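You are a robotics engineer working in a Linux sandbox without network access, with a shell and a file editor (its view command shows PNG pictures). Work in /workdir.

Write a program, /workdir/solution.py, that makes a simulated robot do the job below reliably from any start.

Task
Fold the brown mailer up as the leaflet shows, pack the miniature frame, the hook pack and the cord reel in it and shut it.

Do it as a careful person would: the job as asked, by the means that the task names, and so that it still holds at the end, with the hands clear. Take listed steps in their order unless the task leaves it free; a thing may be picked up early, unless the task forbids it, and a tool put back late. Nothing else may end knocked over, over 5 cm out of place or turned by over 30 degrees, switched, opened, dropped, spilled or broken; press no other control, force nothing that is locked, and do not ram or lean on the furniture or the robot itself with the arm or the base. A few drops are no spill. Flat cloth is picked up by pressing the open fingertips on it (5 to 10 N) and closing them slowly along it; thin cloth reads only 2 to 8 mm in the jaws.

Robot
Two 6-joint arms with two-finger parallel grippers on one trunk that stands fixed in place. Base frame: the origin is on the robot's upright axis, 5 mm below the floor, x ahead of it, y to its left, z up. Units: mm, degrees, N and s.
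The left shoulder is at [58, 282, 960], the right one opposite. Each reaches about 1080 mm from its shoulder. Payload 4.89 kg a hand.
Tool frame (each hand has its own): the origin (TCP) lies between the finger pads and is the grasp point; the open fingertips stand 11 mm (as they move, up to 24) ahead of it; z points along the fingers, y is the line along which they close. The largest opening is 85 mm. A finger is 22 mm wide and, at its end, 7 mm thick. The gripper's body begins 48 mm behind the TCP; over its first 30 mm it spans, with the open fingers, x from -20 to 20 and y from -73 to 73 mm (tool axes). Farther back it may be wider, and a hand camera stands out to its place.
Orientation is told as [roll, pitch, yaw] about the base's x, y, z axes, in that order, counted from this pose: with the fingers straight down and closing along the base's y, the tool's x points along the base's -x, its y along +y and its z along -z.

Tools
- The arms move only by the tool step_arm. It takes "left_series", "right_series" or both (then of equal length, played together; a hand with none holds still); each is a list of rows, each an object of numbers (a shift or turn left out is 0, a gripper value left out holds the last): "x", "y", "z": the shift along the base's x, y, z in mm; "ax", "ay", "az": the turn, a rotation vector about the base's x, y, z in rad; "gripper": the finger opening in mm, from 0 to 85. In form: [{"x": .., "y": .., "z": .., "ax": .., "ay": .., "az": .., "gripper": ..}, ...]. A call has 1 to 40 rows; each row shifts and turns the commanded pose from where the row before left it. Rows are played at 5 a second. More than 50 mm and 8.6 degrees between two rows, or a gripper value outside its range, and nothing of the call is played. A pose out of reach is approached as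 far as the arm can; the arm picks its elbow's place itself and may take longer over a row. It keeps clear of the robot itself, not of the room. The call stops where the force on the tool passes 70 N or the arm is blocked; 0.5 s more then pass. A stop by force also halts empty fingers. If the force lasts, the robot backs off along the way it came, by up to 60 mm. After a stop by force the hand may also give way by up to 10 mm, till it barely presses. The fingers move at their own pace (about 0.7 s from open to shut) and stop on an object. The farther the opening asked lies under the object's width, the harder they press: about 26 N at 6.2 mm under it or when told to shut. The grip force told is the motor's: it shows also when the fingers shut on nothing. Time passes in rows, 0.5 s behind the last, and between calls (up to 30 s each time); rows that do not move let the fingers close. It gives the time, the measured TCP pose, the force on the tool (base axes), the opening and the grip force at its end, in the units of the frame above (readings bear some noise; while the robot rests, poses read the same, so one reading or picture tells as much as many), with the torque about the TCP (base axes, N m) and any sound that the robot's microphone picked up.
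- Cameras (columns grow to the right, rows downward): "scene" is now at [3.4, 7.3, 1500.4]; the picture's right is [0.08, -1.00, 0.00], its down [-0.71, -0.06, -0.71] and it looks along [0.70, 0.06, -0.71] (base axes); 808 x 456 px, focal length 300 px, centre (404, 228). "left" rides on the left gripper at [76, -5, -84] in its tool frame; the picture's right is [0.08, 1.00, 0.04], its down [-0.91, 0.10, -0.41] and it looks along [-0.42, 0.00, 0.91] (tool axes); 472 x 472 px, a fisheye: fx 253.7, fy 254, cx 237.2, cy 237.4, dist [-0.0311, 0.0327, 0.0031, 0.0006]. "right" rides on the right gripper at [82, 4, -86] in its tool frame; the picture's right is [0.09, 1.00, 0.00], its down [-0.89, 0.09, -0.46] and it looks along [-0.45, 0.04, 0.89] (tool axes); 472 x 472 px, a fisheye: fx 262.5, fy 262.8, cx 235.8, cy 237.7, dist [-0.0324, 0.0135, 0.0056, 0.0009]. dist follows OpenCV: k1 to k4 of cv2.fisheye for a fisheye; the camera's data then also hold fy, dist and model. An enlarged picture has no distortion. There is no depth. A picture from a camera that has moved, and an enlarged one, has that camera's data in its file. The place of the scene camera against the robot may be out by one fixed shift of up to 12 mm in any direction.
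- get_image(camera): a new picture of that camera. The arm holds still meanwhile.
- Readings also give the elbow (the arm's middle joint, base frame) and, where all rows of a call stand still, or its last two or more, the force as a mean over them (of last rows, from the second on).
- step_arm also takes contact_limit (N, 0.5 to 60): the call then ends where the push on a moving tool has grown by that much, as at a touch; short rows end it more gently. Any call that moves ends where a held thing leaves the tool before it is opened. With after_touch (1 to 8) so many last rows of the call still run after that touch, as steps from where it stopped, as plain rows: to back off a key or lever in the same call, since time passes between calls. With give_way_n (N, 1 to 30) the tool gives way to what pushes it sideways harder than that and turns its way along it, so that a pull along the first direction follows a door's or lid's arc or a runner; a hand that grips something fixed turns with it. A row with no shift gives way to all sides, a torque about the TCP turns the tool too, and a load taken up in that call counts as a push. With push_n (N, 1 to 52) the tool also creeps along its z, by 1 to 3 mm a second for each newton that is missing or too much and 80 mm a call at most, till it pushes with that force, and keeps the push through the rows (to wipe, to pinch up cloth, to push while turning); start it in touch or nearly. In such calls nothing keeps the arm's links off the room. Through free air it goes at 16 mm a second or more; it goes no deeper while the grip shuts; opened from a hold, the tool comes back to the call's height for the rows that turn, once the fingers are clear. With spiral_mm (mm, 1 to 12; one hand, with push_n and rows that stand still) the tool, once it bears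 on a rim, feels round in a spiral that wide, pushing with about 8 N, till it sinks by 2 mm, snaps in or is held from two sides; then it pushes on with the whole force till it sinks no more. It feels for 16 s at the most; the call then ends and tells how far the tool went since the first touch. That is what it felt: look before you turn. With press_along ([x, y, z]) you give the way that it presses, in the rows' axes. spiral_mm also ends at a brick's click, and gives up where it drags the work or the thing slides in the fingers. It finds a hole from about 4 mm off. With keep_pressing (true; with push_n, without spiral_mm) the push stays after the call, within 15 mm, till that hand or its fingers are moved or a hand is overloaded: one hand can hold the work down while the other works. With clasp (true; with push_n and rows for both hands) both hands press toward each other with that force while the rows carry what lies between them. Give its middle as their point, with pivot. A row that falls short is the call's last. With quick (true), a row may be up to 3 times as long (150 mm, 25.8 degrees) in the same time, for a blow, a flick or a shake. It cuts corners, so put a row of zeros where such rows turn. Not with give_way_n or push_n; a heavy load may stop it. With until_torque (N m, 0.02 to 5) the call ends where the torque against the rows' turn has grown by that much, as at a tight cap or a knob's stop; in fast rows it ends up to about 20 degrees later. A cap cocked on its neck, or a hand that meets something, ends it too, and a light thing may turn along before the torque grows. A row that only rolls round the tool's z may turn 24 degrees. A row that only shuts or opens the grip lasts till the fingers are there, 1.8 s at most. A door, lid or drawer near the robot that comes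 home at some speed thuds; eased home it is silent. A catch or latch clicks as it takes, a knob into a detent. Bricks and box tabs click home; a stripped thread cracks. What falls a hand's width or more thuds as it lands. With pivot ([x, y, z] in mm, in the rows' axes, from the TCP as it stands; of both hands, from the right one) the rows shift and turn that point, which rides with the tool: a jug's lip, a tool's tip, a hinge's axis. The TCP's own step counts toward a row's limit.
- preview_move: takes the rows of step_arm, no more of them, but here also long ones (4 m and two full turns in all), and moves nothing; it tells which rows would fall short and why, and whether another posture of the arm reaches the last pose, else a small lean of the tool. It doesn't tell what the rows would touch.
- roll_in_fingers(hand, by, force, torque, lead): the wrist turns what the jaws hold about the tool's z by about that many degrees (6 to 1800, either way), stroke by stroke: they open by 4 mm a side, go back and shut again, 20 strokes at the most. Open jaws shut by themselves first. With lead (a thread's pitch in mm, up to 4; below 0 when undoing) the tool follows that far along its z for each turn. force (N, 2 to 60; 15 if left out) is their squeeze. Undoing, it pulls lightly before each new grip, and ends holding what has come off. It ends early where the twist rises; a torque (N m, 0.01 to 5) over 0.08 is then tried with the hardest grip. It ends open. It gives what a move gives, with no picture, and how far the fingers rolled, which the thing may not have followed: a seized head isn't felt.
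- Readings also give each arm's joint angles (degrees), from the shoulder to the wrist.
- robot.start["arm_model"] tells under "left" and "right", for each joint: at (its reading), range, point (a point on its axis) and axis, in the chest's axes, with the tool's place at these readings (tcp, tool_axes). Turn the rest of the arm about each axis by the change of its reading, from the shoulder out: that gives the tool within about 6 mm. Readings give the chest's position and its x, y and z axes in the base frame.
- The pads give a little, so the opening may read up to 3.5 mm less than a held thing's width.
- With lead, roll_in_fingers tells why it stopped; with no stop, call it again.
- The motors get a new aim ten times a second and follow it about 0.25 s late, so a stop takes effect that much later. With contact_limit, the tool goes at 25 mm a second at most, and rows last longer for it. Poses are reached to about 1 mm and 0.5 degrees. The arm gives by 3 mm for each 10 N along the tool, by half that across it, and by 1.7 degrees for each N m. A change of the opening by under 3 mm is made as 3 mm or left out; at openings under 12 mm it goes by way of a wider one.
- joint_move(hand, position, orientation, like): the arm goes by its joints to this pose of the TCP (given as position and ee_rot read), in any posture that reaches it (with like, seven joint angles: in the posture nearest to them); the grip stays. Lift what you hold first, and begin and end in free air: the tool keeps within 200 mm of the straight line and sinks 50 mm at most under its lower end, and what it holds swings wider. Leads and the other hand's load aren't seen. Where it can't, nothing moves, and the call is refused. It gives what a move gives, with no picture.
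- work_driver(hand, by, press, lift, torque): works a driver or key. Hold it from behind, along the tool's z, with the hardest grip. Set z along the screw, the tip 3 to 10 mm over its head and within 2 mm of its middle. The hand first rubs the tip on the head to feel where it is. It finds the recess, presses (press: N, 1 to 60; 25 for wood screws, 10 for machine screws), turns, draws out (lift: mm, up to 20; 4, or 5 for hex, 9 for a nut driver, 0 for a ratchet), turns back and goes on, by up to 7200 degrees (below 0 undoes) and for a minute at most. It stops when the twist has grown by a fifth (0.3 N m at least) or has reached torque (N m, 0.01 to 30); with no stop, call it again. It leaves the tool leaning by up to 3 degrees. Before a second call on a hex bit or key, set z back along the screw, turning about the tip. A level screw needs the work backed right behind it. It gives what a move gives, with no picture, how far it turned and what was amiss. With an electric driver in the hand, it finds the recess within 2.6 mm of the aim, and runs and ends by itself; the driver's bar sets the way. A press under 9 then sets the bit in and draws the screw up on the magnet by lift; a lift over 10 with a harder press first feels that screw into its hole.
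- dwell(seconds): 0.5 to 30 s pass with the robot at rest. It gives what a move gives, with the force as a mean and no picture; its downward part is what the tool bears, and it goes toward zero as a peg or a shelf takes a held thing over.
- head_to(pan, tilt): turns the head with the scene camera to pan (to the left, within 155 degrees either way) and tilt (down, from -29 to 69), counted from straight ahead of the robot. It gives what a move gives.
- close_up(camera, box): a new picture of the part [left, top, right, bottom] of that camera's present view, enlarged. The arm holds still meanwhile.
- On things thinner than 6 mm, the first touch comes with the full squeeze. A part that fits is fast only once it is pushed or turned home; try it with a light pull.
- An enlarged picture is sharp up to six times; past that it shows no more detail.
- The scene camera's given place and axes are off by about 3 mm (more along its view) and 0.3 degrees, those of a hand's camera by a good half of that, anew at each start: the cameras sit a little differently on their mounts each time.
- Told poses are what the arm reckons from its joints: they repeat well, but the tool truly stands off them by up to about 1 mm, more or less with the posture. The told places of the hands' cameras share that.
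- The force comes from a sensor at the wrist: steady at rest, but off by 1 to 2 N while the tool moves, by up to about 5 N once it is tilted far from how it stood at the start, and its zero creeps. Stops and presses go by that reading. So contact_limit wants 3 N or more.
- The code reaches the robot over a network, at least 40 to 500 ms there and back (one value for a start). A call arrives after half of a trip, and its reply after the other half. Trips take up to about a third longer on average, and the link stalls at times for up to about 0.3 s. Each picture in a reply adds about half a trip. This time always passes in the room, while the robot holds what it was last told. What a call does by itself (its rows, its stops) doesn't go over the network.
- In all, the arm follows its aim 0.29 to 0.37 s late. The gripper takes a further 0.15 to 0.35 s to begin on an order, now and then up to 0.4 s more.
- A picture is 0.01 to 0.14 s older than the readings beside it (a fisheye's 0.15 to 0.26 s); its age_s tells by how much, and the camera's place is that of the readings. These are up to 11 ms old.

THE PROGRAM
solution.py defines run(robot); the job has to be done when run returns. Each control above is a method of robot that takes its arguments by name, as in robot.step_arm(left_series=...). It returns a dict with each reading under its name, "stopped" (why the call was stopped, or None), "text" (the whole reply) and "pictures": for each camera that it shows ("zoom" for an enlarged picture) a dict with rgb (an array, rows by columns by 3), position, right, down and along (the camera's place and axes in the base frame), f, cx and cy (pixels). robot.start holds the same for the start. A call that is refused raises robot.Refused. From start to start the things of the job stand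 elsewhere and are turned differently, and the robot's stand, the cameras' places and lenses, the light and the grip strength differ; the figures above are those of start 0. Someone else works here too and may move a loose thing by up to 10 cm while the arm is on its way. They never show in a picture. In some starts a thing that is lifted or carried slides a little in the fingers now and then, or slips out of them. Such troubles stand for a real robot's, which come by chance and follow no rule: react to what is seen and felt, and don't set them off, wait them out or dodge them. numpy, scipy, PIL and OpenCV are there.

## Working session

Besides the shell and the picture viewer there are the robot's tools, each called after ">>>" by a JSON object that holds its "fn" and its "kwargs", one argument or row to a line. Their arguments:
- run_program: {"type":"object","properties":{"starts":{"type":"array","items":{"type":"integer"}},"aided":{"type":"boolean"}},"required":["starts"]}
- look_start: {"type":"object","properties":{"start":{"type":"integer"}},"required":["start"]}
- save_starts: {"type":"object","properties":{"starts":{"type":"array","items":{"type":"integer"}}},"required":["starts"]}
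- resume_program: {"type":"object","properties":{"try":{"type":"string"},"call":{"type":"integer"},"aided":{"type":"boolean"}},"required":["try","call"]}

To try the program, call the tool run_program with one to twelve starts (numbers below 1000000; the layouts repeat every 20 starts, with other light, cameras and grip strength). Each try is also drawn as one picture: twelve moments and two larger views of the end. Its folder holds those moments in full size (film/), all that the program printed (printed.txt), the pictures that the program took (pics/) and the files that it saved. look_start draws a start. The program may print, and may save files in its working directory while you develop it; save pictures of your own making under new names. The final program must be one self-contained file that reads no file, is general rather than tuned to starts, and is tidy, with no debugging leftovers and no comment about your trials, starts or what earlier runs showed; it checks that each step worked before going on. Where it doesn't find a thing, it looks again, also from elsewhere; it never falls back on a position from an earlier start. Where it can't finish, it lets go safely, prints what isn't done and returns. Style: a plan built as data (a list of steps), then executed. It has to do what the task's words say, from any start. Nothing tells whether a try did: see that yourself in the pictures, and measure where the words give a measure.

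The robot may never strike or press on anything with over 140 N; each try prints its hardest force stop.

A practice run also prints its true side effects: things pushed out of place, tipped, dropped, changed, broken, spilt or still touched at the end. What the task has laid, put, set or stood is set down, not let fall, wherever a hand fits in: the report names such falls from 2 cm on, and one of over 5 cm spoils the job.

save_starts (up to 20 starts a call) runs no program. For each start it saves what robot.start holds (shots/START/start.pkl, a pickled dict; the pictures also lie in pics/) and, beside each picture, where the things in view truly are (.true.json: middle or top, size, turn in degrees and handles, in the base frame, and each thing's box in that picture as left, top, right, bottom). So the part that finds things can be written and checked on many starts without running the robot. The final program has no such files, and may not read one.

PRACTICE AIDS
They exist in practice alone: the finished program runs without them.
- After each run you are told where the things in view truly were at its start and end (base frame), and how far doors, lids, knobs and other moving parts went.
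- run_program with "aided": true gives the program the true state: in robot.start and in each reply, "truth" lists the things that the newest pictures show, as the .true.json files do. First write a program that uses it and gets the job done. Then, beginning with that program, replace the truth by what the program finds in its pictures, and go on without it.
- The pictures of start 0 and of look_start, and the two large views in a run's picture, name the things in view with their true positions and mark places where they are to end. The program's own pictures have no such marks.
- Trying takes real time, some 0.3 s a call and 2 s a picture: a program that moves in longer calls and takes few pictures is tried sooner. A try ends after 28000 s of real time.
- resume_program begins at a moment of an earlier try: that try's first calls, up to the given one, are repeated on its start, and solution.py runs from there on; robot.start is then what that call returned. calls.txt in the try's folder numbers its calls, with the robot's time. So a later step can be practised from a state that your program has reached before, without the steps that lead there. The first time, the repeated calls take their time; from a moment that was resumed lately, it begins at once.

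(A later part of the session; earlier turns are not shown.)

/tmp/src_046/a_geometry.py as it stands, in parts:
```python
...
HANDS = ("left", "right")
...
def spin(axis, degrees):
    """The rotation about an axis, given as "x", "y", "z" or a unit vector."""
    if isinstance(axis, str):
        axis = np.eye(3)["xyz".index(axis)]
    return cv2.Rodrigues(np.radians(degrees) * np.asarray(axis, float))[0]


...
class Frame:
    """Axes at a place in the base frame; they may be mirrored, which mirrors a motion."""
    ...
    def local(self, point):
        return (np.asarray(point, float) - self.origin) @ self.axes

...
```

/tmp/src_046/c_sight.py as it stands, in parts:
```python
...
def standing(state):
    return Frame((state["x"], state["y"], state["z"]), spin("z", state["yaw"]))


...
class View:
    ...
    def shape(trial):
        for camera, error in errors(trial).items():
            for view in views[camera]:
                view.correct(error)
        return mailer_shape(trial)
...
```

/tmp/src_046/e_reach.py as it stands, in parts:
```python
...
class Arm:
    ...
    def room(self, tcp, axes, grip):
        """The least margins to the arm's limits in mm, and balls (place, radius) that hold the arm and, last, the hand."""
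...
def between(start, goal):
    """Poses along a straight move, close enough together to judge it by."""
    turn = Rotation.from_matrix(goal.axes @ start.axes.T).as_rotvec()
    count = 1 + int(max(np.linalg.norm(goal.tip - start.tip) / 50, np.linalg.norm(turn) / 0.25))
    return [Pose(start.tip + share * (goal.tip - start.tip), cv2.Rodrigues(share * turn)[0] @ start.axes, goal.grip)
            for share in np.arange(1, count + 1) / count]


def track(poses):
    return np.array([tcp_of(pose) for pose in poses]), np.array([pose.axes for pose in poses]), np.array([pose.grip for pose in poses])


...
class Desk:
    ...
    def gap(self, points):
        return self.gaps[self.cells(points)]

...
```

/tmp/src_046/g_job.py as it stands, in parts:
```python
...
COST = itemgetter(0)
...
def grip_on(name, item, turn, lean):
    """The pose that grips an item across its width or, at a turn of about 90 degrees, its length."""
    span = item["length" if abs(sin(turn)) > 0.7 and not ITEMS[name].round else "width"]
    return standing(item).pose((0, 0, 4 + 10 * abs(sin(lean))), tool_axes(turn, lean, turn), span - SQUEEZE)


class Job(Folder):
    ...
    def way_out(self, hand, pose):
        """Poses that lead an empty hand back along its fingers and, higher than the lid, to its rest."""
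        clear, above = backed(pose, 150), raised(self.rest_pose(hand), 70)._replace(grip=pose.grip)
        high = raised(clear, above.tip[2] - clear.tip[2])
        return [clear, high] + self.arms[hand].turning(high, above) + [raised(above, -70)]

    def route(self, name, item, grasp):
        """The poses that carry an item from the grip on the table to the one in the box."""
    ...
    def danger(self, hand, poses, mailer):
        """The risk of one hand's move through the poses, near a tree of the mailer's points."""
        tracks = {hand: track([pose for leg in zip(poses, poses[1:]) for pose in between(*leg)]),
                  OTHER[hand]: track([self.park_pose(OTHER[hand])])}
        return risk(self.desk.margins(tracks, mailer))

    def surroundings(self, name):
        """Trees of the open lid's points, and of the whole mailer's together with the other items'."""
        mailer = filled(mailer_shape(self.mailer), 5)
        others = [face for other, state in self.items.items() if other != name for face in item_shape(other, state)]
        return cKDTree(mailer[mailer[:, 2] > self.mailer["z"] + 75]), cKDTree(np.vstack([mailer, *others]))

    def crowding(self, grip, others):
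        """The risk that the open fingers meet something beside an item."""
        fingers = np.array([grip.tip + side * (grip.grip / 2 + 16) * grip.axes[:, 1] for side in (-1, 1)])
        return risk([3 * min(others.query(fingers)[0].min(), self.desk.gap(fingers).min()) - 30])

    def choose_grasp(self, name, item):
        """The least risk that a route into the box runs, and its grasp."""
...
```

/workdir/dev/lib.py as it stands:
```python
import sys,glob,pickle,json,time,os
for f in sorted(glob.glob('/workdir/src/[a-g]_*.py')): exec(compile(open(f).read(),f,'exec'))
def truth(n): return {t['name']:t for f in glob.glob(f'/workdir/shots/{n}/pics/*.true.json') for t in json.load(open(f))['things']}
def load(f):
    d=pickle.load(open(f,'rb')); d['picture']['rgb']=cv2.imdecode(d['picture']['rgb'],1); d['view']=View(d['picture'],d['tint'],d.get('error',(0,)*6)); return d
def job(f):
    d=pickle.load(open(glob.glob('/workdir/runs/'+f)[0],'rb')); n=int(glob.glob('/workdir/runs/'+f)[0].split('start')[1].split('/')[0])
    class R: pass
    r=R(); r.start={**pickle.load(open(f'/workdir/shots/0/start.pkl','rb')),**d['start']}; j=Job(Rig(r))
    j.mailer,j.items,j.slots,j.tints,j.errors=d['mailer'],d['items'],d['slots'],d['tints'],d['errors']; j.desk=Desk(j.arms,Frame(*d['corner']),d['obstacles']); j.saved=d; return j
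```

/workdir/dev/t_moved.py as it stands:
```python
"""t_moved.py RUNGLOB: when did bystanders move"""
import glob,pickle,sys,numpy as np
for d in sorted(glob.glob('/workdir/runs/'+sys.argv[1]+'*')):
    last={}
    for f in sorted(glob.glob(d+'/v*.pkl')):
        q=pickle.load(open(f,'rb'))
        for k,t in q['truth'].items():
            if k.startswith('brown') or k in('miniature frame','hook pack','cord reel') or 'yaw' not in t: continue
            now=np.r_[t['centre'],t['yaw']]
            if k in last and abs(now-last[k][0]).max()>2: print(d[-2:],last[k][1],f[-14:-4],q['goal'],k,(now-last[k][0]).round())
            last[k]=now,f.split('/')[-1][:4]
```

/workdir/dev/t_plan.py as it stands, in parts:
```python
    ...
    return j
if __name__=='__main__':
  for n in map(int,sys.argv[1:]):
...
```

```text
truly, parts that move: brown mailer right front ear turns from 90 (shut) to 0 (open) degrees: -0 at the start, -5.7 to 161.4 on the way, 89.5 at the end; brown mailer left lid wing turns from 90 (shut) to 0 (open) degrees: 0 at the start, 0 to 1.4 on the way, 1.4 at the end; brown mailer right inner wall turns from 90 (shut) to 0 (open) degrees: 0 at the start, 0 to 117.1 on the way, 85.7 at the end; brown mailer right wall top turns from 90 (shut) to 0 (open) degrees: 0 at the start, 0 to 99.1 on the way, 93.6 at the end; brown mailer right outer wall turns from 90 (shut) to 0 (open) degrees: -0 at the start, -0 to 90.6 on the way, 89.5 at the end; box frame door turns from 0 (shut) to 105 (open) degrees: 105 at the start, 105 to 105 on the way, 105 at the end; brown mailer lid turns from 90 (shut) to 0 (open) degrees: -0 at the start, -50.1 to 45.5 on the way, -21.1 at the end; brown mailer tuck flap turns from 90 (shut) to 0 (open) degrees: -0 at the start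, -19.2 to 4.8 on the way, -6.2 at the end
Trying to pack the hook pack: the hook pack cannot be reached without knocking something
Trying to pack the hook pack: the hook pack cannot be reached without knocking something
Trying to pack the hook pack: the hook pack cannot be reached without knocking something
The mailer is not finished. Not done: pack the hook pack, pack the cord reel, fold the left wing in, fold the right wing in, fold the tuck in, shut the lid, take the hands away.

start 65: the program ran to its end; ended at 889 s after 439 calls; force stops 0; side effects: none; picture: runs/046_start65/film.png
truly, at the start (base frame, mm): brown mailer middle [736.0, -110.0, 746.0], turned -36.0 degrees; miniature frame middle [672.0, 143.0, 753.0], turned 18.0 degrees; brown mailer inside top [738.0, -107.0, 747.0], turned -36.0 degrees; hook pack middle [779.0, 159.0, 752.0], turned -157.0 degrees; cord reel middle [980.0, -50.0, 753.0], turned 81.0 degrees; door lever middle [744.0, 589.0, 1025.0], turned to -0.0 degrees (shut 0.0, open 40.0); brown mailer left front ear middle [599.0, -112.0, 746.0], turned to -0.0 degrees (shut 90.0, open 0.0); brown mailer front wall middle [687.0, -177.0, 746.0], turned to 0.0 degrees (shut 90.0, open 0.0); brown mailer left outer wall middle [643.0, -43.0, 746.0], turned to -0.0 degrees (shut 90.0, open 0.0); brown mailer left wall top middle [618.0, -25.0, 746.0], turned to 0.0 degrees (shut 90.0, open 0.0); brown mailer left inner wall middle [595.0, -8.0, 746.0], turned to 0.0 degrees (shut 90.0, open 0.0); brown mailer left lid wing middle [755.0, 80.0, 746.0], turned to 0.0 degrees (shut 90.0, open 0.0); brown mailer left back ear middle [695.0, 20.0, 746.0], turned to 0.0 degrees (shut 90.0, open 0.0); brown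 mailer right front ear middle [777.0, -241.0, 746.0], turned to -0.0 degrees (shut 90.0, open 0.0); mailer leaflet middle [971.0, 192.0, 877.0], turned -43.0 degrees; light switch rocker middle [1021.0, 284.0, 1197.0], turned to 7.0 degrees (shut -7.0, open 7.0)
truly, at the end (base frame, mm): brown mailer middle [589.0, -41.0, 746.0], turned -63.0 degrees; miniature frame middle [577.0, -2.0, 756.0], turned -166.0 degrees; brown mailer inside top [593.0, -39.0, 747.0], turned -63.0 degrees; hook pack middle [580.0, -78.0, 755.0], turned -153.0 degrees; cord reel middle [626.0, -51.0, 756.0], turned 108.0 degrees; door lever middle [744.0, 589.0, 1025.0], turned to -0.0 degrees (shut 0.0, open 40.0); door middle [532.0, 785.0, 1003.0], turned to 0.0 degrees (shut 0.0, open 100.0)
truly, parts that move: door lever turns from 0 (shut) to 40 (open) degrees: -0 at the start, -0 to -0 on the way, -0 at the end; brown mailer left front ear turns from 90 (shut) to 0 (open) degrees: -0 at the start, -2 to 161.6 on the way, 89.5 at the end; brown mailer front wall turns from 90 (shut) to 0 (open) degrees: 0 at the start, 0 to 135.4 on the way, 89.3 at the end; brown mailer left outer wall turns from 90 (shut) to 0 (open) degrees: -0 at the start, -0 to 90.5 on the way, 89.5 at the end; brown mailer left wall top turns from 90 (shut) to 0 (open) degrees: 0 at the start, 0 to 98.3 on the way, 91.4 at the end; brown mailer left inner wall turns from 90 (shut) to 0 (open) degrees: 0 at the start, 0 to 113.3 on the way, 87.9 at the end; brown mailer left lid wing turns from 90 (shut) to 0 (open) degrees: 0 at the start, 0 to 159.3 on the way, 89.8 at the end; brown mailer left back ear turns from 90 (shut) to 0 (open) degrees: 0 at the start, -59.7 to 163.1 on the way, 89.5 at the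 end

start 66: the program ran to its end; ended at 872 s after 432 calls; force stops 0; side effects: none; picture: runs/046_start66/film.png
truly, at the start (base frame, mm): brown mailer middle [463.0, -121.0, 734.0], turned -55.0 degrees; miniature frame middle [487.0, 110.0, 740.0], turned 78.0 degrees; brown mailer inside top [467.0, -119.0, 735.0], turned -55.0 degrees; hook pack middle [732.0, -161.0, 741.0], turned -100.0 degrees; cord reel middle [728.0, -239.0, 741.0], turned -58.0 degrees; light switch rocker middle [888.0, 198.0, 1185.0], turned to 7.0 degrees (shut -7.0, open 7.0); mailer leaflet middle [811.0, 117.0, 865.0], turned -53.0 degrees; brown mailer right inner wall middle [564.0, -263.0, 734.0], turned to 0.0 degrees (shut 90.0, open 0.0); brown mailer right wall top middle [547.0, -240.0, 734.0], turned to 0.0 degrees (shut 90.0, open 0.0); brown mailer left lid wing middle [543.0, 53.0, 734.0], turned to 0.0 degrees (shut 90.0, open 0.0); brown mailer right front ear middle [460.0, -258.0, 734.0], turned to -0.0 degrees (shut 90.0, open 0.0); left brass clasp middle [732.0, -556.0, 776.0], turned to 80.0 degrees (shut 0.0, open 80.0); brown mailer right outer wall middle [530.0, -215.0, 734.0], turned to -0.0 degrees (shut 90.0, open 0.0); brown mailer tuck flap middle [661.0, 19.0, 734.0], turned to -0.0 degrees (shut 90.0, open 0.0); door lever middle [665.0, 545.0, 1013.0], turned to -0.0 degrees (shut 0.0, open 40.0); brown mailer lid middle [598.0, -26.0, 734.0], turned to -0.0 degrees (shut 90.0, open 0.0)
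truly, at the end (base frame, mm): brown mailer middle [498.0, -161.0, 734.0], turned -71.0 degrees; miniature frame middle [489.0, -122.0, 743.0], turned 17.0 degrees; brown mailer inside top [502.0, -160.0, 735.0], turned -71.0 degrees; hook pack middle [531.0, -180.0, 744.0], turned -161.0 degrees; cord reel middle [483.0, -191.0, 744.0], turned -174.0 degrees; door lever middle [665.0, 545.0, 1013.0], turned to -0.0 degrees (shut 0.0, open 40.0); brown mailer right wall top middle [525.0, -242.0, 787.0], turned to 93.6 degrees (shut 90.0, open 0.0); brown mailer right front ear middle [495.0, -252.0, 759.0], turned to 89.5 degrees (shut 90.0, open 0.0); brown mailer right lid wing middle [522.0, -233.0, 767.0], turned to 93.7 degrees (shut 90.0, open 0.0); brown mailer right outer wall middle [526.0, -245.0, 761.0], turned to 89.5 degrees (shut 90.0, open 0.0); brown mailer right inner wall middle [524.0, -238.0, 761.0], turned to 85.6 degrees (shut 90.0, open 0.0); brown mailer tuck flap middle [447.0, -179.0, 762.0], turned to 89.1 degrees (shut 90.0, open 0.0); brown mailer front wall middle [444.0, -180.0, 760.0], turned to 89.6 degrees (shut 90.0, open 0.0); brown mailer lid middle [498.0, -161.0, 786.0], turned to 90.4 degrees (shut 90.0, open 0.0); brown mailer right back ear middle [555.0, -231.0, 759.0], turned to 89.5 degrees (shut 90.0, open 0.0); door middle [488.0, 773.0, 992.0], turned to 0.0 degrees (shut 0.0, open 100.0)
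truly, parts that move: light switch rocker turns from -7 (shut) to 7 (open) degrees: 7 at the start, 7 to 7 on the way, 7 at the end; brown mailer right inner wall turns from 90 (shut) to 0 (open) degrees: 0 at the start, 0 to 111 on the way, 85.6 at the end; brown mailer right wall top turns from 90 (shut) to 0 (open) degrees: 0 at the start, 0 to 98.3 on the way, 93.6 at the end; brown mailer left lid wing turns from 90 (shut) to 0 (open) degrees: 0 at the start, 0 to 162.9 on the way, 95.6 at the end; brown mailer right front ear turns from 90 (shut) to 0 (open) degrees: -0 at the start, -4.4 to 164.5 on the way, 89.5 at the end; left brass clasp turns from 0 (shut) to 80 (open) degrees: 80 at the start, 80 to 80 on the way, 80 at the end; brown mailer right outer wall turns from 90 (shut) to 0 (open) degrees: -0 at the start, -0 to 90.6 on the way, 89.5 at the end; brown mailer tuck flap turns from 90 (shut) to 0 (open) degrees: -0 at the start, -17 to 110.7 on the way, 89.1 at the end

start 70: the program ran to its end; ended at 883 s after 434 calls; force stops 0; side effects: none; picture: runs/046_start70/film.png
truly, at the start (base frame, mm): brown mailer middle [492.0, 68.0, 733.0], turned -128.0 degrees; miniature frame middle [732.0, 197.0, 741.0], turned -119.0 degrees; brown mailer inside top [495.0, 65.0, 735.0], turned -128.0 degrees; hook pack middle [731.0, -125.0, 741.0], turned 54.0 degrees; cord reel middle [650.0, -210.0, 741.0], turned 144.0 degrees; box frame door middle [667.0, -408.0, 914.0], turned to 105.0 degrees (shut 0.0, open 105.0); brown mailer right lid wing middle [565.0, -110.0, 733.0], turned to 0.0 degrees (shut 90.0, open 0.0); left brass clasp middle [380.0, -228.0, 774.0], turned to 80.0 degrees (shut 0.0, open 80.0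); brown mailer right back ear middle [490.0, -69.0, 733.0], turned to 0.0 degrees (shut 90.0, open 0.0); brown mailer left inner wall middle [598.0, 206.0, 733.0], turned to 0.0 degrees (shut 90.0, open 0.0); brown mailer left wall top middle [580.0, 182.0, 733.0], turned to 0.0 degrees (shut 90.0, open 0.0); box frame middle [503.0, -342.0, 758.0], turned -112.0 degrees; brown mailer lid middle [623.0, -33.0, 733.0], turned to -0.0 degrees (shut 90.0, open 0.0); brown mailer left front ear middle [494.0, 204.0, 733.0], turned to -0.0 degrees (shut 90.0, open 0.0); brown mailer tuck flap middle [684.0, -80.0, 733.0], turned to -0.0 degrees (shut 90.0, open 0.0); brown mailer right wall top middle [404.0, -47.0, 733.0], turned to 0.0 degrees (shut 90.0, open 0.0)
truly, at the end (base frame, mm): brown mailer middle [514.0, 132.0, 733.0], turned -88.0 degrees; miniature frame middle [520.0, 173.0, 744.0], turned -10.0 degrees; brown mailer inside top [518.0, 133.0, 735.0], turned -88.0 degrees; hook pack middle [539.0, 105.0, 744.0], turned 2.0 degrees; cord reel middle [490.0, 106.0, 744.0], turned -124.0 degrees; right brass clasp middle [335.0, -341.0, 774.0], turned to 80.0 degrees (shut 0.0, open 80.0); box frame door middle [667.0, -408.0, 914.0], turned to 105.0 degrees (shut 0.0, open 105.0); left brass clasp middle [380.0, -228.0, 774.0], turned to 80.0 degrees (shut 0.0, open 80.0); box frame middle [503.0, -342.0, 758.0], turned -112.0 degrees; brown mailer left wall top middle [511.0, 218.0, 786.0], turned to 93.1 degrees (shut 90.0, open 0.0); brown mailer left front ear middle [479.0, 216.0, 759.0], turned to 89.5 degrees (shut 90.0, open 0.0); brown mailer left outer wall middle [511.0, 221.0, 760.0], turned to 89.5 degrees (shut 90.0, open 0.0); brown mailer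 left lid wing middle [511.0, 208.0, 766.0], turned to 93.1 degrees (shut 90.0, open 0.0); brown mailer left inner wall middle [511.0, 214.0, 760.0], turned to 86.2 degrees (shut 90.0, open 0.0); brown mailer left back ear middle [543.0, 219.0, 758.0], turned to 89.5 degrees (shut 90.0, open 0.0); brown mailer lid middle [515.0, 132.0, 786.0], turned to 89.9 degrees (shut 90.0, open 0.0)
truly, parts that move: box frame door turns from 0 (shut) to 105 (open) degrees: 105 at the start, 105 to 105 on the way, 105 at the end; brown mailer right lid wing turns from 90 (shut) to 0 (open) degrees: 0 at the start, 0 to 158.4 on the way, 92.6 at the end; left brass clasp turns from 0 (shut) to 80 (open) degrees: 80 at the start, 80 to 80 on the way, 80 at the end; brown mailer right back ear turns from 90 (shut) to 0 (open) degrees: 0 at the start, -68.5 to 163.5 on the way, 89.5 at the end; brown mailer left inner wall turns from 90 (shut) to 0 (open) degrees: 0 at the start, 0 to 112.7 on the way, 86.2 at the end; brown mailer left wall top turns from 90 (shut) to 0 (open) degrees: 0 at the start, 0 to 98.2 on the way, 93.1 at the end; brown mailer lid turns from 90 (shut) to 0 (open) degrees: -0 at the start, -56.9 to 89.9 on the way, 89.9 at the end; brown mailer left front ear turns from 90 (shut) to 0 (open) degrees: -0 at the start, -2.1 to 163.9 on the way, 89.5 at the end

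start 73: the program ran to its end; ended at 823 s after 438 calls; force stops 0; side effects: none; picture: runs/046_start73/film.png
truly, at the start (base frame, mm): brown mailer middle [557.0, 41.0, 748.0], turned -107.0 degrees; miniature frame middle [771.0, 186.0, 755.0], turned -20.0 degrees; brown mailer inside top [561.0, 39.0, 749.0], turned -107.0 degrees; hook pack middle [763.0, -223.0, 755.0], turned -7.0 degrees; cord reel middle [719.0, -153.0, 755.0], turned -114.0 degrees; left brass clasp middle [537.0, -220.0, 791.0], turned to 80.0 degrees (shut 0.0, open 80.0); brown mailer left inner wall middle [609.0, 207.0, 748.0], turned to 0.0 degrees (shut 90.0, open 0.0); right brass clasp middle [439.0, -305.0, 791.0], turned to 80.0 degrees (shut 0.0, open 80.0); brown mailer left wall top middle [600.0, 179.0, 748.0], turned to 0.0 degrees (shut 90.0, open 0.0); brown mailer left front ear middle [512.0, 169.0, 748.0], turned to -0.0 degrees (shut 90.0, open 0.0); brown mailer left outer wall middle [591.0, 150.0, 748.0], turned to -0.0 degrees (shut 90.0, open 0.0); brown mailer right inner wall middle [506.0, -126.0, 748.0], turned to 0.0 degrees (shut 90.0, open 0.0); brown mailer right wall top middle [514.0, -98.0, 748.0], turned to 0.0 degrees (shut 90.0, open 0.0); brown mailer right outer wall middle [523.0, -69.0, 748.0], turned to -0.0 degrees (shut 90.0, open 0.0); brown mailer left back ear middle [668.0, 121.0, 748.0], turned to 0.0 degrees (shut 90.0, open 0.0); brown mailer right back ear middle [603.0, -88.0, 748.0], turned to 0.0 degrees (shut 90.0, open 0.0)
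truly, at the end (base frame, mm): brown mailer middle [543.0, 86.0, 748.0], turned -100.0 degrees; miniature frame middle [554.0, 124.0, 758.0], turned -10.0 degrees; brown mailer inside top [547.0, 86.0, 749.0], turned -100.0 degrees; hook pack middle [565.0, 56.0, 758.0], turned -10.0 degrees; cord reel middle [513.0, 67.0, 758.0], turned 146.0 degrees; right brass clasp middle [439.0, -305.0, 791.0], turned to 80.0 degrees (shut 0.0, open 80.0); left brass clasp middle [537.0, -220.0, 791.0], turned to 80.0 degrees (shut 0.0, open 80.0); box frame middle [597.0, -388.0, 774.0], turned -139.0 degrees; brown mailer left wall top middle [558.0, 170.0, 801.0], turned to 93.0 degrees (shut 90.0, open 0.0); box frame door middle [721.0, -530.0, 940.0], turned to 105.0 degrees (shut 0.0, open 105.0); brown mailer left front ear middle [527.0, 176.0, 773.0], turned to 89.5 degrees (shut 90.0, open 0.0); brown mailer left outer wall middle [559.0, 174.0, 775.0], turned to 89.5 degrees (shut 90.0, open 0.0); brown mailer left lid wing middle [556.0, 160.0, 780.0], turned to 96.6 degrees (shut 90.0, open 0.0); brown mailer left inner wall middle [558.0, 167.0, 775.0], turned to 86.2 degrees (shut 90.0, open 0.0); brown mailer left back ear middle [589.0, 165.0, 773.0], turned to 89.5 degrees (shut 90.0, open 0.0); brown mailer front wall middle [488.0, 96.0, 774.0], turned to 89.3 degrees (shut 90.0, open 0.0)
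truly, parts that move: left brass clasp turns from 0 (shut) to 80 (open) degrees: 80 at the start, 80 to 80 on the way, 80 at the end; brown mailer left inner wall turns from 90 (shut) to 0 (open) degrees: 0 at the start, 0 to 110.6 on the way, 86.2 at the end; right brass clasp turns from 0 (shut) to 80 (open) degrees: 80 at the start, 80 to 80 on the way, 80 at the end; brown mailer left wall top turns from 90 (shut) to 0 (open) degrees: 0 at the start, 0 to 98.6 on the way, 93 at the end; brown mailer left front ear turns from 90 (shut) to 0 (open) degrees: -0 at the start, -2.6 to 164.4 on the way, 89.5 at the end; brown mailer left outer wall turns from 90 (shut) to 0 (open) degrees: -0 at the start, -0 to 90.5 on the way, 89.5 at the end; brown mailer right inner wall turns from 90 (shut) to 0 (open) degrees: 0 at the start, 0 to 112.5 on the way, 86.7 at the end; brown mailer right wall top turns from 90 (shut) to 0 (open) degrees: 0 at the start, 0 to 98.6 on the way, 92.6 at the end

start 74: the program ran to its end; ended at 887 s after 435 calls; force stops 0; side effects: none; picture: runs/046_start74/film.png
truly, at the start (base frame, mm): brown mailer middle [568.0, -121.0, 751.0], turned -71.0 degrees; miniature frame middle [633.0, 131.0, 758.0], turned -134.0 degrees; brown mailer inside top [572.0, -120.0, 752.0], turned -71.0 degrees; hook pack middle [871.0, -199.0, 758.0], turned 114.0 degrees; cord reel middle [783.0, -249.0, 759.0], turned -164.0 degrees; left brass clasp middle [686.0, -500.0, 790.0], turned to 80.0 degrees (shut 0.0, open 80.0); brown mailer left lid wing middle [694.0, 23.0, 751.0], turned to 0.0 degrees (shut 90.0, open 0.0); right brass clasp middle [769.0, -582.0, 790.0], turned to 80.0 degrees (shut 0.0, open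 80.0); mailer leaflet middle [925.0, 61.0, 882.0], turned -56.0 degrees; box frame middle [832.0, -434.0, 775.0], turned -45.0 degrees; brown mailer right inner wall middle [625.0, -286.0, 751.0], turned to 0.0 degrees (shut 90.0, open 0.0); brown mailer left back ear middle [610.0, 9.0, 751.0], turned to 0.0 degrees (shut 90.0, open 0.0); box frame door middle [951.0, -314.0, 924.0], turned to 105.0 degrees (shut 0.0, open 105.0); door lever middle [765.0, 538.0, 1030.0], turned to -0.0 degrees (shut 0.0, open 40.0); brown mailer right wall top middle [615.0, -258.0, 751.0], turned to 0.0 degrees (shut 90.0, open 0.0); brown mailer left inner wall middle [512.0, 44.0, 751.0], turned to 0.0 degrees (shut 90.0, open 0.0)
truly, at the end (base frame, mm): brown mailer middle [530.0, -117.0, 751.0], turned -74.0 degrees; miniature frame middle [522.0, -80.0, 761.0], turned 16.0 degrees; brown mailer inside top [534.0, -116.0, 752.0], turned -74.0 degrees; hook pack middle [563.0, -136.0, 761.0], turned -164.0 degrees; cord reel middle [510.0, -151.0, 762.0], turned -103.0 degrees; brown mailer right wall top middle [554.0, -199.0, 804.0], turned to 93.5 degrees (shut 90.0, open 0.0); brown mailer right front ear middle [523.0, -208.0, 776.0], turned to 89.5 degrees (shut 90.0, open 0.0); brown mailer right lid wing middle [551.0, -190.0, 785.0], turned to 94.1 degrees (shut 90.0, open 0.0); brown mailer right outer wall middle [555.0, -203.0, 778.0], turned to 89.5 degrees (shut 90.0, open 0.0); brown mailer right inner wall middle [553.0, -196.0, 777.0], turned to 85.7 degrees (shut 90.0, open 0.0); brown mailer tuck flap middle [479.0, -132.0, 781.0], turned to 90.4 degrees (shut 90.0, open 0.0); brown mailer front wall middle [476.0, -133.0, 777.0], turned to 89.5 degrees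 (shut 90.0, open 0.0); brown mailer lid middle [531.0, -117.0, 804.0], turned to 89.2 degrees (shut 90.0, open 0.0); door lever middle [765.0, 538.0, 1030.0], turned to -0.0 degrees (shut 0.0, open 40.0); brown mailer right back ear middle [584.0, -191.0, 776.0], turned to 89.5 degrees (shut 90.0, open 0.0); left brass clasp middle [686.0, -500.0, 790.0], turned to 80.0 degrees (shut 0.0, open 80.0)
truly, parts that move: left brass clasp turns from 0 (shut) to 80 (open) degrees: 80 at the start, 80 to 80 on the way, 80 at the end; brown mailer left lid wing turns from 90 (shut) to 0 (open) degrees: 0 at the start, 0 to 163.6 on the way, 96 at the end; right brass clasp turns from 0 (shut) to 80 (open) degrees: 80 at the start, 80 to 80 on the way, 80 at the end; brown mailer right inner wall turns from 90 (shut) to 0 (open) degrees: 0 at the start, 0 to 110.9 on the way, 85.7 at the end; brown mailer left back ear turns from 90 (shut) to 0 (open) degrees: 0 at the start, -54.9 to 161.3 on the way, 89.5 at the end; box frame door turns from 0 (shut) to 105 (open) degrees: 105 at the start, 105 to 105 on the way, 105 at the end; door lever turns from 0 (shut) to 40 (open) degrees: -0 at the start, -0 to -0 on the way, -0 at the end; brown mailer right wall top turns from 90 (shut) to 0 (open) degrees: 0 at the start, 0 to 98.4 on the way, 93.5 at the end
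Trying to slide the mailer to the table's edge: the mailer is not where it should be

start 75: the program ran to its end; ended at 933 s after 437 calls; force stops 0; side effects: none; picture: runs/046_start75/film.png
truly, at the start (base frame, mm): brown mailer middle [623.0, -192.0, 742.0], turned -47.0 degrees; miniature frame middle [644.0, 143.0, 749.0], turned 45.0 degrees; brown mailer inside top [626.0, -189.0, 744.0], turned -47.0 degrees; hook pack middle [815.0, -276.0, 749.0], turned 38.0 degrees; cord reel middle [909.0, -132.0, 750.0], turned 105.0 degrees; brown mailer right front ear middle [639.0, -328.0, 742.0], turned to -0.0 degrees (shut 90.0, open 0.0); left brass clasp middle [779.0, -417.0, 779.0], turned to 80.0 degrees (shut 0.0, open 80.0); brown mailer front wall middle [563.0, -249.0, 742.0], turned to 0.0 degrees (shut 90.0, open 0.0); brown mailer right wall top middle [722.0, -297.0, 742.0], turned to 0.0 degrees (shut 90.0, open 0.0); right brass clasp middle [798.0, -527.0, 779.0], turned to 80.0 degrees (shut 0.0, open 80.0); brown mailer right outer wall middle [702.0, -276.0, 742.0], turned to -0.0 degrees (shut 90.0, open 0.0); brown mailer right inner wall middle [742.0, -319.0, 742.0], turned to 0.0 degrees (shut 90.0, open 0.0); mailer leaflet middle [888.0, 128.0, 873.0], turned -49.0 degrees; brown mailer left lid wing middle [677.0, -8.0, 742.0], turned to 0.0 degrees (shut 90.0, open 0.0); brown mailer left back ear middle [607.0, -56.0, 742.0], turned to 0.0 degrees (shut 90.0, open 0.0); brown mailer left front ear middle [488.0, -168.0, 742.0], turned to -0.0 degrees (shut 90.0, open 0.0)
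truly, at the end (base frame, mm): brown mailer middle [546.0, -119.0, 742.0], turned -69.0 degrees; miniature frame middle [534.0, -82.0, 752.0], turned 22.0 degrees; brown mailer inside top [550.0, -118.0, 744.0], turned -69.0 degrees; hook pack middle [535.0, -153.0, 752.0], turned 21.0 degrees; cord reel middle [581.0, -132.0, 753.0], turned 81.0 degrees; door lever middle [710.0, 554.0, 1021.0], turned to -0.0 degrees (shut 0.0, open 40.0); brown mailer right wall top middle [576.0, -199.0, 795.0], turned to 93.5 degrees (shut 90.0, open 0.0); brown mailer right front ear middle [546.0, -210.0, 768.0], turned to 89.5 degrees (shut 90.0, open 0.0); brown mailer right lid wing middle [572.0, -190.0, 775.0], turned to 94.1 degrees (shut 90.0, open 0.0); brown mailer tuck flap middle [496.0, -138.0, 771.0], turned to 89.8 degrees (shut 90.0, open 0.0); brown mailer right outer wall middle [577.0, -202.0, 769.0], turned to 89.5 degrees (shut 90.0, open 0.0); brown mailer front wall middle [493.0, -139.0, 768.0], turned to 89.5 degrees (shut 90.0, open 0.0); brown mailer right inner wall middle [574.0, -196.0, 769.0], turned to 85.7 degrees (shut 90.0, open 0.0); door middle [520.0, 771.0, 1000.0], turned to 0.0 degrees (shut 0.0, open 100.0); brown mailer lid middle [547.0, -119.0, 795.0], turned to 89.7 degrees (shut 90.0, open 0.0); brown mailer right back ear middle [605.0, -188.0, 767.0], turned to 89.5 degrees (shut 90.0, open 0.0)
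truly, parts that move: brown mailer right front ear turns from 90 (shut) to 0 (open) degrees: -0 at the start, -2.7 to 164.3 on the way, 89.5 at the end; left brass clasp turns from 0 (shut) to 80 (open) degrees: 80 at the start, 80 to 80 on the way, 80 at the end; brown mailer front wall turns from 90 (shut) to 0 (open) degrees: 0 at the start, 0 to 135.8 on the way, 89.5 at the end; brown mailer right wall top turns from 90 (shut) to 0 (open) degrees: 0 at the start, 0 to 99 on the way, 93.5 at the end; right brass clasp turns from 0 (shut) to 80 (open) degrees: 80 at the start, 80 to 80 on the way, 80 at the end; brown mailer right outer wall turns from 90 (shut) to 0 (open) degrees: -0 at the start, -0 to 90.6 on the way, 89.5 at the end; brown mailer right inner wall turns from 90 (shut) to 0 (open) degrees: 0 at the start, 0 to 113 on the way, 85.7 at the end; brown mailer left lid wing turns from 90 (shut) to 0 (open) degrees: 0 at the start, 0 to 158 on the way, 92.7 at the end
```

```bash
cd /workdir; for r in runs/046_*; do echo -n "${r: -2} "; grep END $r/log.txt | cut -c1-330 | sed -e "s/'//g" -e 's/.*\(lid: [-0-9]*, tuck: [-0-9]*\).*}/\1/'; done; sed -n '/== pack the hook/,$p' runs/046_start60/log.txt | head -24 | cut -c1-260; echo; sed -n '/== pack the hook/,$p' runs/046_start64/log.txt | grep '#' | cut -c1-200
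```

```text
41 lid: 90, tuck: 90 [([-40.0, 2.0, 11.0], 0), ([29.0, -23.0, 12.0], 0), ([27.0, 31.0, 12.0], 0)]
59 lid: 90, tuck: 90 [([-43.0, -2.0, 11.0], 0), ([24.0, -23.0, 11.0], 0), ([20.0, 25.0, 11.0], 0)]
60 lid: -20, tuck: -7 [([-38.0, 3.0, 11.0], 0), ([176.0, 334.0, 9.0], 0), ([36.0, 314.0, 10.0], 0)]
62 lid: 90, tuck: 89 [([-38.0, 3.0, 11.0], 0), ([27.0, 25.0, 12.0], 0), ([23.0, -23.0, 12.0], 0)]
63 lid: 90, tuck: 90 [([-39.0, -2.0, 12.0], 0), ([31.0, 26.0, 12.0], 0), ([23.0, -26.0, 13.0], 0)]
64 lid: -21, tuck: -6 [([-41.0, 1.0, 11.0], 0), ([126.0, 373.0, 9.0], 0), ([136.0, 271.0, 9.0], 0)]
65 lid: 90, tuck: 90 [([-40.0, 7.0, 12.0], 0), ([29.0, -25.0, 11.0], 0), ([26.0, 28.0, 12.0], 0)]
66 lid: 90, tuck: 89 [([-40.0, 4.0, 11.0], 0), ([29.0, 25.0, 12.0], 0), ([23.0, -24.0, 12.0], 0)]
70 lid: 90, tuck: 90 [([-41.0, 7.0, 12.0], 0), ([28.0, 24.0, 12.0], 0), ([25.0, -25.0, 12.0], 0)]
73 lid: 91, tuck: 88 [([-39.0, 4.0, 12.0], 0), ([26.0, 27.0, 12.0], 0), ([24.0, -26.0, 12.0], 0)]
74 lid: 89, tuck: 90 [([-38.0, 3.0, 12.0], 0), ([27.0, 26.0, 12.0], 0), ([27.0, -29.0, 13.0], 0)]
75 lid: 90, tuck: 90 [([-39.0, 2.0, 11.0], 0), ([28.0, -22.0, 11.0], 0), ([25.0, 28.0, 12.0], 0)]
== pack the hook pack None call 303 t 631
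  # grasp 22.5 left 0 22 -1 40
  # shift 4.2 right (30, [-140.0, 0.0])
[304] gather L(-450 35 324|0 -1 0|0) R(167 -38 175|0 0 0|0) 
  # locate err [-0.9 -0.3 -1.3] 0.2 back 90/89 lid -22/-20
[308] approach R(211 303 86|0 0 -2|85) 
  # spot hook [-1.  0.] 0
  # size 1 0
[311] take R(188 322 35|1 0 -2|62) 
[312] take R(180 331 18|0 1 1|62) ["stopped in row 1 (right hand): the force on the tool changed by as much as was asked; the commanded pose now lies on the row's line, as far along as t"]
[313] retreat R(180 330 18|1 0 3|77) 
[314] retreat R(200 308 221|1 0 -1|76) ['right hand out of reach, approached as far as the arm can: row 10 (row 10: joint 3 at its end (1 is at the shoulder); short by 22.0 mm and 0.0 degrees']
== pack the hook pack None call 314 t 662
[315] gather L(-166 -41 173|0 -1 0|0) R(163 -38 173|0 1 0|76) 
  # locate err [ 0.1 -0.4 -1.3] 0.3 back 90/89 lid -22/-20
  # spot hook None None
  # spot hook None None
[319] gather L(-448 34 324|0 -1 0|0) R(202 -356 324|0 0 0|76) 
[323] gather L(-165 -42 173|0 -1 0|0) R(202 -356 324|0 1 0|76) 
[324] seek L(-141 168 268|0 -1 0|0) 
[327] gather L(-165 -42 172|0 -1 0|0) R(202 -356 324|0 0 0|76) 
[328] gather L(-448 34 325|0 -1 0|0) R(165 -39 174|0 0 0|76) 
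[329] seek R(138 170 268|1 0 0|0) 
[332] gather L(-448 34 325|0 -1 0|0) R(164 -39 173|0 0 0|0) 

  # grasp 3.0 left 0 30 -1 40
  # shift 3.4 left (32, [-121.0, 70.0])
  # locate err [-0.1 -0.1 -0.5] 0.3 back 90/89 lid -23/-21
  # spot hook None None
  # spot hook None None
  # spot hook [ 3. -2.] 0
  # spot hook [ 3. -3.] 0
  # spot hook None None
  # grasp 3.0 left 0 30 -1 40
  # shift 3.7 left (32, [-121.0, 70.0])
  # locate err [ 0.1  0.2 -0.5] 0.3 back 90/89 lid -23/-21
  # spot hook None None
  # spot hook None None
  # spot hook [ 3. -2.] 1
  # spot hook [ 4. -2.] -2
  # spot hook None None
  # grasp 3.0 left 0 30 -1 40
  # shift 3.7 left (32, [-121.0, 70.0])
```

```bash
cd /workdir && ls runs/046_start64/v*pkl | tail -12 | xargs -n1 basename | tr '\n' ' '; ls runs/046_start60/v*pkl | tail -22 | xargs -n1 basename | tr '\n' ' '; cat dev/v.py
```

```text
v311_left.pkl v312_right.pkl v315_scene.pkl v316_scene.pkl v320_left.pkl v325_right.pkl v329_left.pkl v330_right.pkl v333_scene.pkl v334_scene.pkl v338_left.pkl v343_right.pkl v303_right.pkl v306_left.pkl v307_right.pkl v310_right.pkl v317_left.pkl v318_right.pkl v321_scene.pkl v322_scene.pkl v326_left.pkl v331_right.pkl v335_left.pkl v336_right.pkl v339_right.pkl v346_left.pkl v347_right.pkl v350_scene.pkl v351_scene.pkl v355_left.pkl v360_right.pkl v364_left.pkl v365_right.pkl v368_right.pkl """v.py run call_cam ... -> dev/m.png"""
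from lib import *
ims=[]
for k in sys.argv[2:]:
    d=load(glob.glob(f'/workdir/runs/{sys.argv[1]}/v{k}*.pkl')[0]); v=d['view']; a=(255*(v.rgb[:,:,::-1]/255.)**.75).astype('u1')
    if os.environ.get('L'): a=np.vstack([a,(np.dstack([v.blue,v.table,v.card])*255).astype('u1')])
    ims.append(cv2.resize(a,None,fx=472/v.rgb.shape[0],fy=472/v.rgb.shape[0],interpolation=cv2.INTER_AREA))
cv2.imwrite('/workdir/dev/m.png',np.hstack(ims))
```

```bash
cd /workdir/dev && python3 v.py 046_start64 316 320 && cp m.png /tmp/a.png && python3 v.py 046_start60 322 310 && python3 -c "
import cv2,numpy as np
a=cv2.imread('/tmp/a.png');b=cv2.imread('m.png');w=max(a.shape[1],b.shape[1])
p=lambda i:np.pad(i,((0,0),(0,w-i.shape[1]),(0,0)))
cv2.imwrite('m.png',np.vstack([p(a),p(b)]))"; grep -E "take|# spot|# size|# shift" ../runs/046_start60/log.txt | tail -22 | cut -c1-90
```

```text
[311] take R(188 322 35|1 0 -2|62) 
[312] take R(180 331 18|0 1 1|62) ["stopped in row 1 (right hand): the force on the tool c
  # spot hook None None
  # spot hook None None
  # spot hook [10.  0.] -18
  # spot hook [ 4. -3.] 3
  # spot hook [ 2. -2.] 0
  # shift 4.2 right (30, [-140.0, 0.0])
  # spot hook [-1.  1.] 0
  # size 1 0
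[340] take R(186 323 35|1 0 -1|63) 
[341] take R(178 331 18|0 1 0|63) ["stopped in row 1 (right hand): the force on the tool c
  # spot hook None None
  # spot hook None None
  # spot hook [16.  1.] 5
  # spot hook [ 4. -3.] 4
  # spot hook [ 2. -1.] 0
  # shift 4.2 right (30, [-140.0, 0.0])
  # spot hook [-0.  1.] 0
  # size 1 0
[369] take R(188 323 36|1 0 -2|62) 
[370] take R(180 332 18|-1 1 2|62) ["stopped in row 1 (right hand): the force on the tool 
```

View /workdir/dev/m.png

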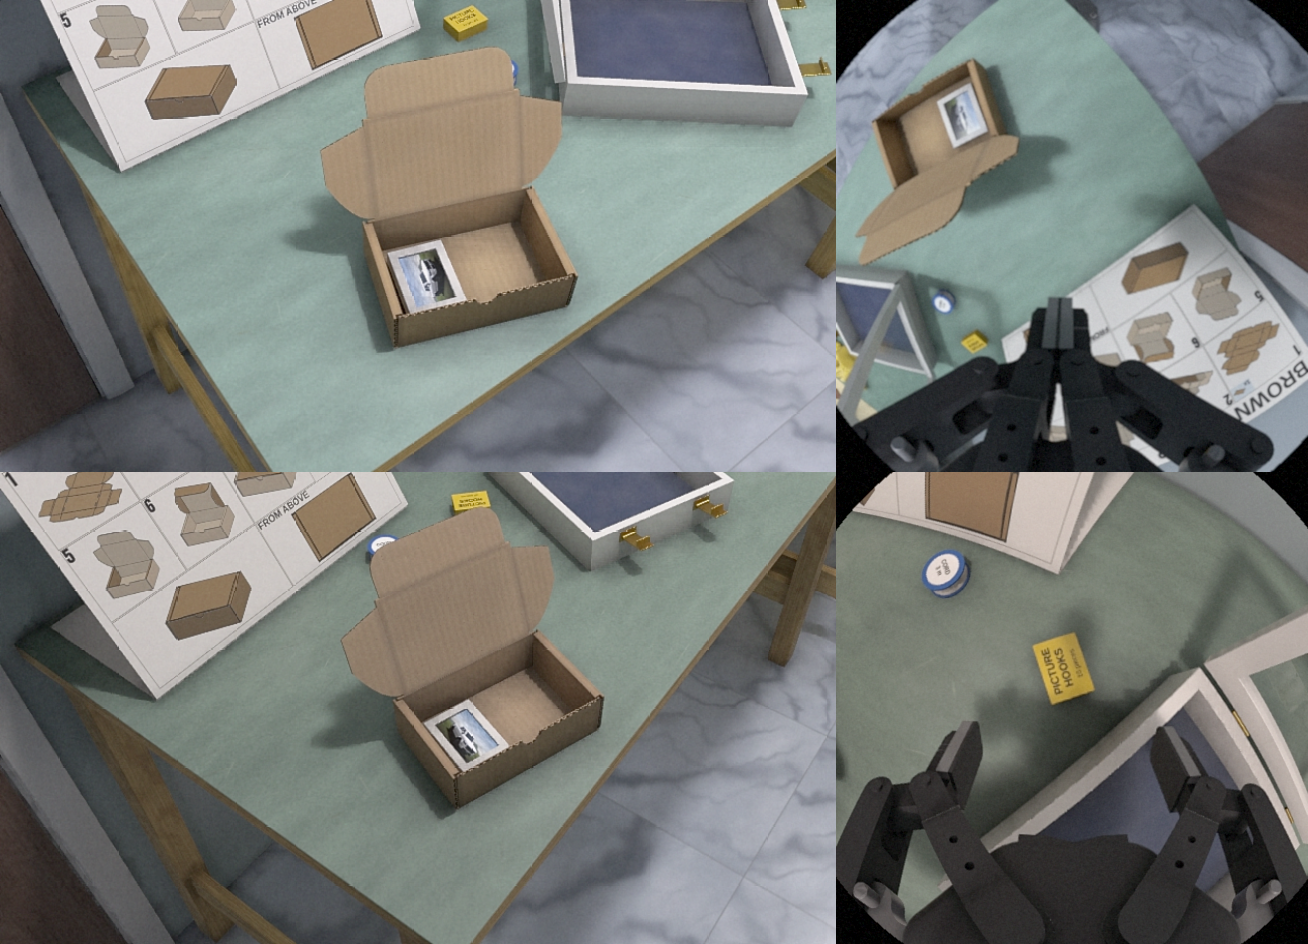

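```bash
cd /workdir/dev && cat > t_why.py <<'E'
from lib import *
BN=['up']*4+['fore']*5+['w1','w2','w3','w12','knuckle','wrist','flange','body','cam','box','knA','fA','knB','fB']
LN=['far','near','bench','j6','j5','l4l1','l4sh','l3l0']
def why(j,hand,poses,mailer):
    tr=track([p for leg in zip(poses,poses[1:]) for p in between(*leg)]); leg=np.repeat(np.arange(len(poses)-1),[len(between(*l)) for l in zip(poses,poses[1:])])
    lim,b=j.arms[hand].room(*tr); o=[f'{n}{m:.0f}' for n,m in zip(LN,lim) if m<25]
    for tag,g in (('obs',j.desk.gap(b[...,:3])-b[...,3]),('lid',mailer.query(b[...,:3])[0]-b[...,3])):
        o+=[f'{tag}:{BN[k]}{g[:,k].min():.0f}@{leg[g[:,k].argmin()]}' for k in range(len(BN)) if g[:,k].min()<(25 if tag=='obs' or k<16 else 10)]
    return ' '.join(o)
if __name__=='__main__':
  for a in sys.argv[1:]:
    j=job(a); name=j.saved['plan'][0][0][9:]; item=j.items[name]; mailer,others=j.surroundings(name); print('==',a,name,j.desk.corner.local(standing(item).origin).round())
    c,g=j.choose_grasp(name,item); r=j.route(name,item,g); print(round(c,1),*g,'|',why(j,g.hand,j.way_out(g.hand,r[0])[::-1]+r[:1],mailer),'|',why(j,g.hand,r,mailer))
    G=[]
    for hand,turn,askew,lean in product(HANDS,range(0,360,90),(0,-20,20),(15,32,-15,-30,-42,-54)):
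        grip=grip_on(name,item,turn+askew,lean); w=[grip]+j.way_out(hand,grip)
        G.append((j.danger(hand,w[::-1],mailer)+j.crowding(grip,others),hand,turn+askew,lean,round(j.crowding(grip,others),1),w))
    for q in sorted(G,key=COST)[:6]: print(round(q[0],1),*q[1:5],why(j,q[1],q[5][:1]+q[5],mailer))
E
ls ../runs/046_start6[04]/job3* ; python3 t_why.py 046_start60/job303.pkl 046_start64/job30*.pkl; python3 t_moved.py 046
```

```text
../runs/046_start60/job303.pkl
../runs/046_start60/job314.pkl
../runs/046_start60/job343.pkl
../runs/046_start64/job308.pkl
../runs/046_start64/job326.pkl
== 046_start60/job303.pkl hook pack [512. 372.   0.]
22.5 left 0 22 -1 40 | far-43 obs:fore2@6 obs:w1-12@6 obs:cam0@6 | far-29 obs:fore19@0 obs:w12@0 obs:cam8@1
2.4 right -20 -30 0.0 far1 obs:box10@0 obs:knB4@0 obs:fB19@1
2.9 right 110 15 0.0 far-10 obs:knA15@0
3.1 left 70 15 0.0 far-14
3.5 right 290 -15 0.0 far-10 j67 obs:knB15@0
3.9 right 90 15 0.0 far-15 obs:knA17@0
4.1 right -20 -42 0.0 far21 obs:body6@0 obs:box0@0 obs:knB-10@0 obs:fB8@1
63 v381 /v389_left pack the cord reel box frame [16. -4.  0. -3.]Traceback (most recent call last):
  File "/workdir/dev/t_why.py", line 12, in <module>
    j=job(a); name=j.saved['plan'][0][0][9:]; item=j.items[name]; mailer,others=j.surroundings(name); print('==',a,name,j.desk.corner.local(standing(item).origin).round())
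                                                   ~~~~~~~^^^^^^
KeyError: 'hook pack'
```

```bash
cd /workdir/dev; python3 t_why.py 046_start64/job308.pkl; sed -n '/== pack the cord/,/== fold/p' ../runs/046_start63/log.txt | grep -vE "locate|push_aside|set_down|gather" | cut -c1-150 | head -32; for r in ../runs/04[56]*; do echo -n "${r: -2}:"; grep -E "# grasp|# shift" $r/log.txt | awk '{printf " %s%s", substr($2,1,1), $3}'; echo -n " | "; done
```

```text
== pack the cord reel None call 374 t 716
  # grasp 1.6 right 90 15 -1 40
  # shift 1.3 right (32, [-121.0, -70.0])
[379] approach R(221 186 84|1 0 1|85) 
  # spot cord [ 1. -1.] 40
  # size -3 0
[382] take R(229 216 35|-1 -2 2|71) 
[383] take R(234 232 9|-1 0 2|71) 
[384] take R(234 232 10|1 1 1|43) 
[385] set_nearer R(265 94 10|1 1 2|43) reel(265 93 10 y212 t0) 
[386] set_nearer R(163 -39 173|1 -1 0|60) 
  # grasp 0.1 right 225 8 1.0 40
[391] approach R(271 83 93|1 -1 1|85) 
  # spot cord [1. 0.] 40
  # size -3 0
[394] take R(266 90 36|1 0 1|61) 
[395] take R(265 94 4|0 0 1|61) 
[396] take R(265 95 6|1 -1 1|43) 
[397] pack R(22 -9 73|1 -1 0|43) reel(22 -11 78 y185 t0) 
[401] pack R(23 -24 40|1 -1 0|50) 
[402] pack R(22 -41 127|1 0 1|50) 
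[403] pack R(164 -40 175|1 0 0|50) 
  # spot cord None None
  # spot cord [2. 8.] 66
== fold the left wing in left call 406 t 785
41: g0.1 g6.2 sinf g6.2 sinf g6.2 sinf | 47: g0.1 g4.1 s3.5 g0.9 s0.7 g0.6 g0.8 | 48: g1.4 s2.9 g0.2 g0.2 | 49: g0.1 g0.8 g1.0 s5.1 | 51: g1.6 s1.8 g0.1 g0.8 | 52: g0.1 g0.9 g9.9 s1.8 g0.2 | 56: g1.2 s0.7 g1.3 s0.6 g0.2 g0.8 g0.1 | 57: g0.1 g2.6 s5.6 g1.1 s1.8 | 58: g0.4 g0.3 g0.2 | 59: | 41: g0.1 g0.4 g0.6 | 59: g0.1 g0.5 g0.5 | 60: g0.1 g22.5 s4.2 g23.2 s4.2 g21.5 s4.2 | 62: g0.2 g39.5 s6.1 g4.8 s3.5 g0.4 g0.2 | 63: g2.0 s1.4 g0.4 g0.5 g6.1 s2.8 g0.9 g1.6 s1.3 g0.1 | 64: g0.1 g3.0 s3.4 g3.0 s3.7 g3.0 s3.7 | 65: g0.8 g0.7 g2.6 s4.7 | 66: g0.1 g0.7 g0.4 | 70: g0.5 g0.3 g0.3 | 73: g0.4 g0.7 g0.1 | 74: g0.2 g1.4 s2.7 g0.4 | 75: g0.2 g0.5 g0.4 | Traceback (most recent call last):
  File "/workdir/dev/t_why.py", line 12, in <module>
    j=job(a); name=j.saved['plan'][0][0][9:]; item=j.items[name]; mailer,others=j.surroundings(name); print('==',a,name,j.desk.corner.local(standing(item).origin).round())
                                                   ~~~~~~~^^^^^^
KeyError: 'hook pack'
```

```bash
cd /workdir/dev && cat > t_case.py <<'E'
from lib import *
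out=[]
for r in sorted(glob.glob('/workdir/runs/04[456]*')):
    js=sorted(glob.glob(r+'/job*.pkl'))
    if not js: continue
    d=pickle.load(open(js[0],'rb')); t=d['truth'].get('box frame'); l=d['truth'].get('mailer leaflet')
    if not t: out.append(r[-2:]+' none'); continue
    b=d['obstacles'][5]; T=Frame(t['centre'],spin('z',t['yaw'])); c=T.local(b[::40]); e=c[1]-c[0]
    L=Frame(l['centre'],spin('z',l['yaw'])); lc=L.local(d['obstacles'][0][::40])
    out.append(f"{r[-2:]} c{c.mean(0)[:2].round().astype(int).tolist()} y{np.degrees(np.arctan2(e[1],e[0])):.0f} s{np.linalg.norm(e)-t['size'][0]:.0f} L{lc[:2].mean(0)[:2].round().astype(int).tolist()}")
print('; '.join(out)); print(t,d['truth'].get('box frame door'),d['truth'].get('left brass clasp'))
E
python3 t_case.py; python3 v.py 046_start63 381 389_left 393
```

```text
Traceback (most recent call last):
  File "/workdir/dev/t_case.py", line 9, in <module>
    L=Frame(l['centre'],spin('z',l['yaw'])); lc=L.local(d['obstacles'][0][::40])
            ~^^^^^^^^^^
TypeError: 'NoneType' object is not subscriptable
```

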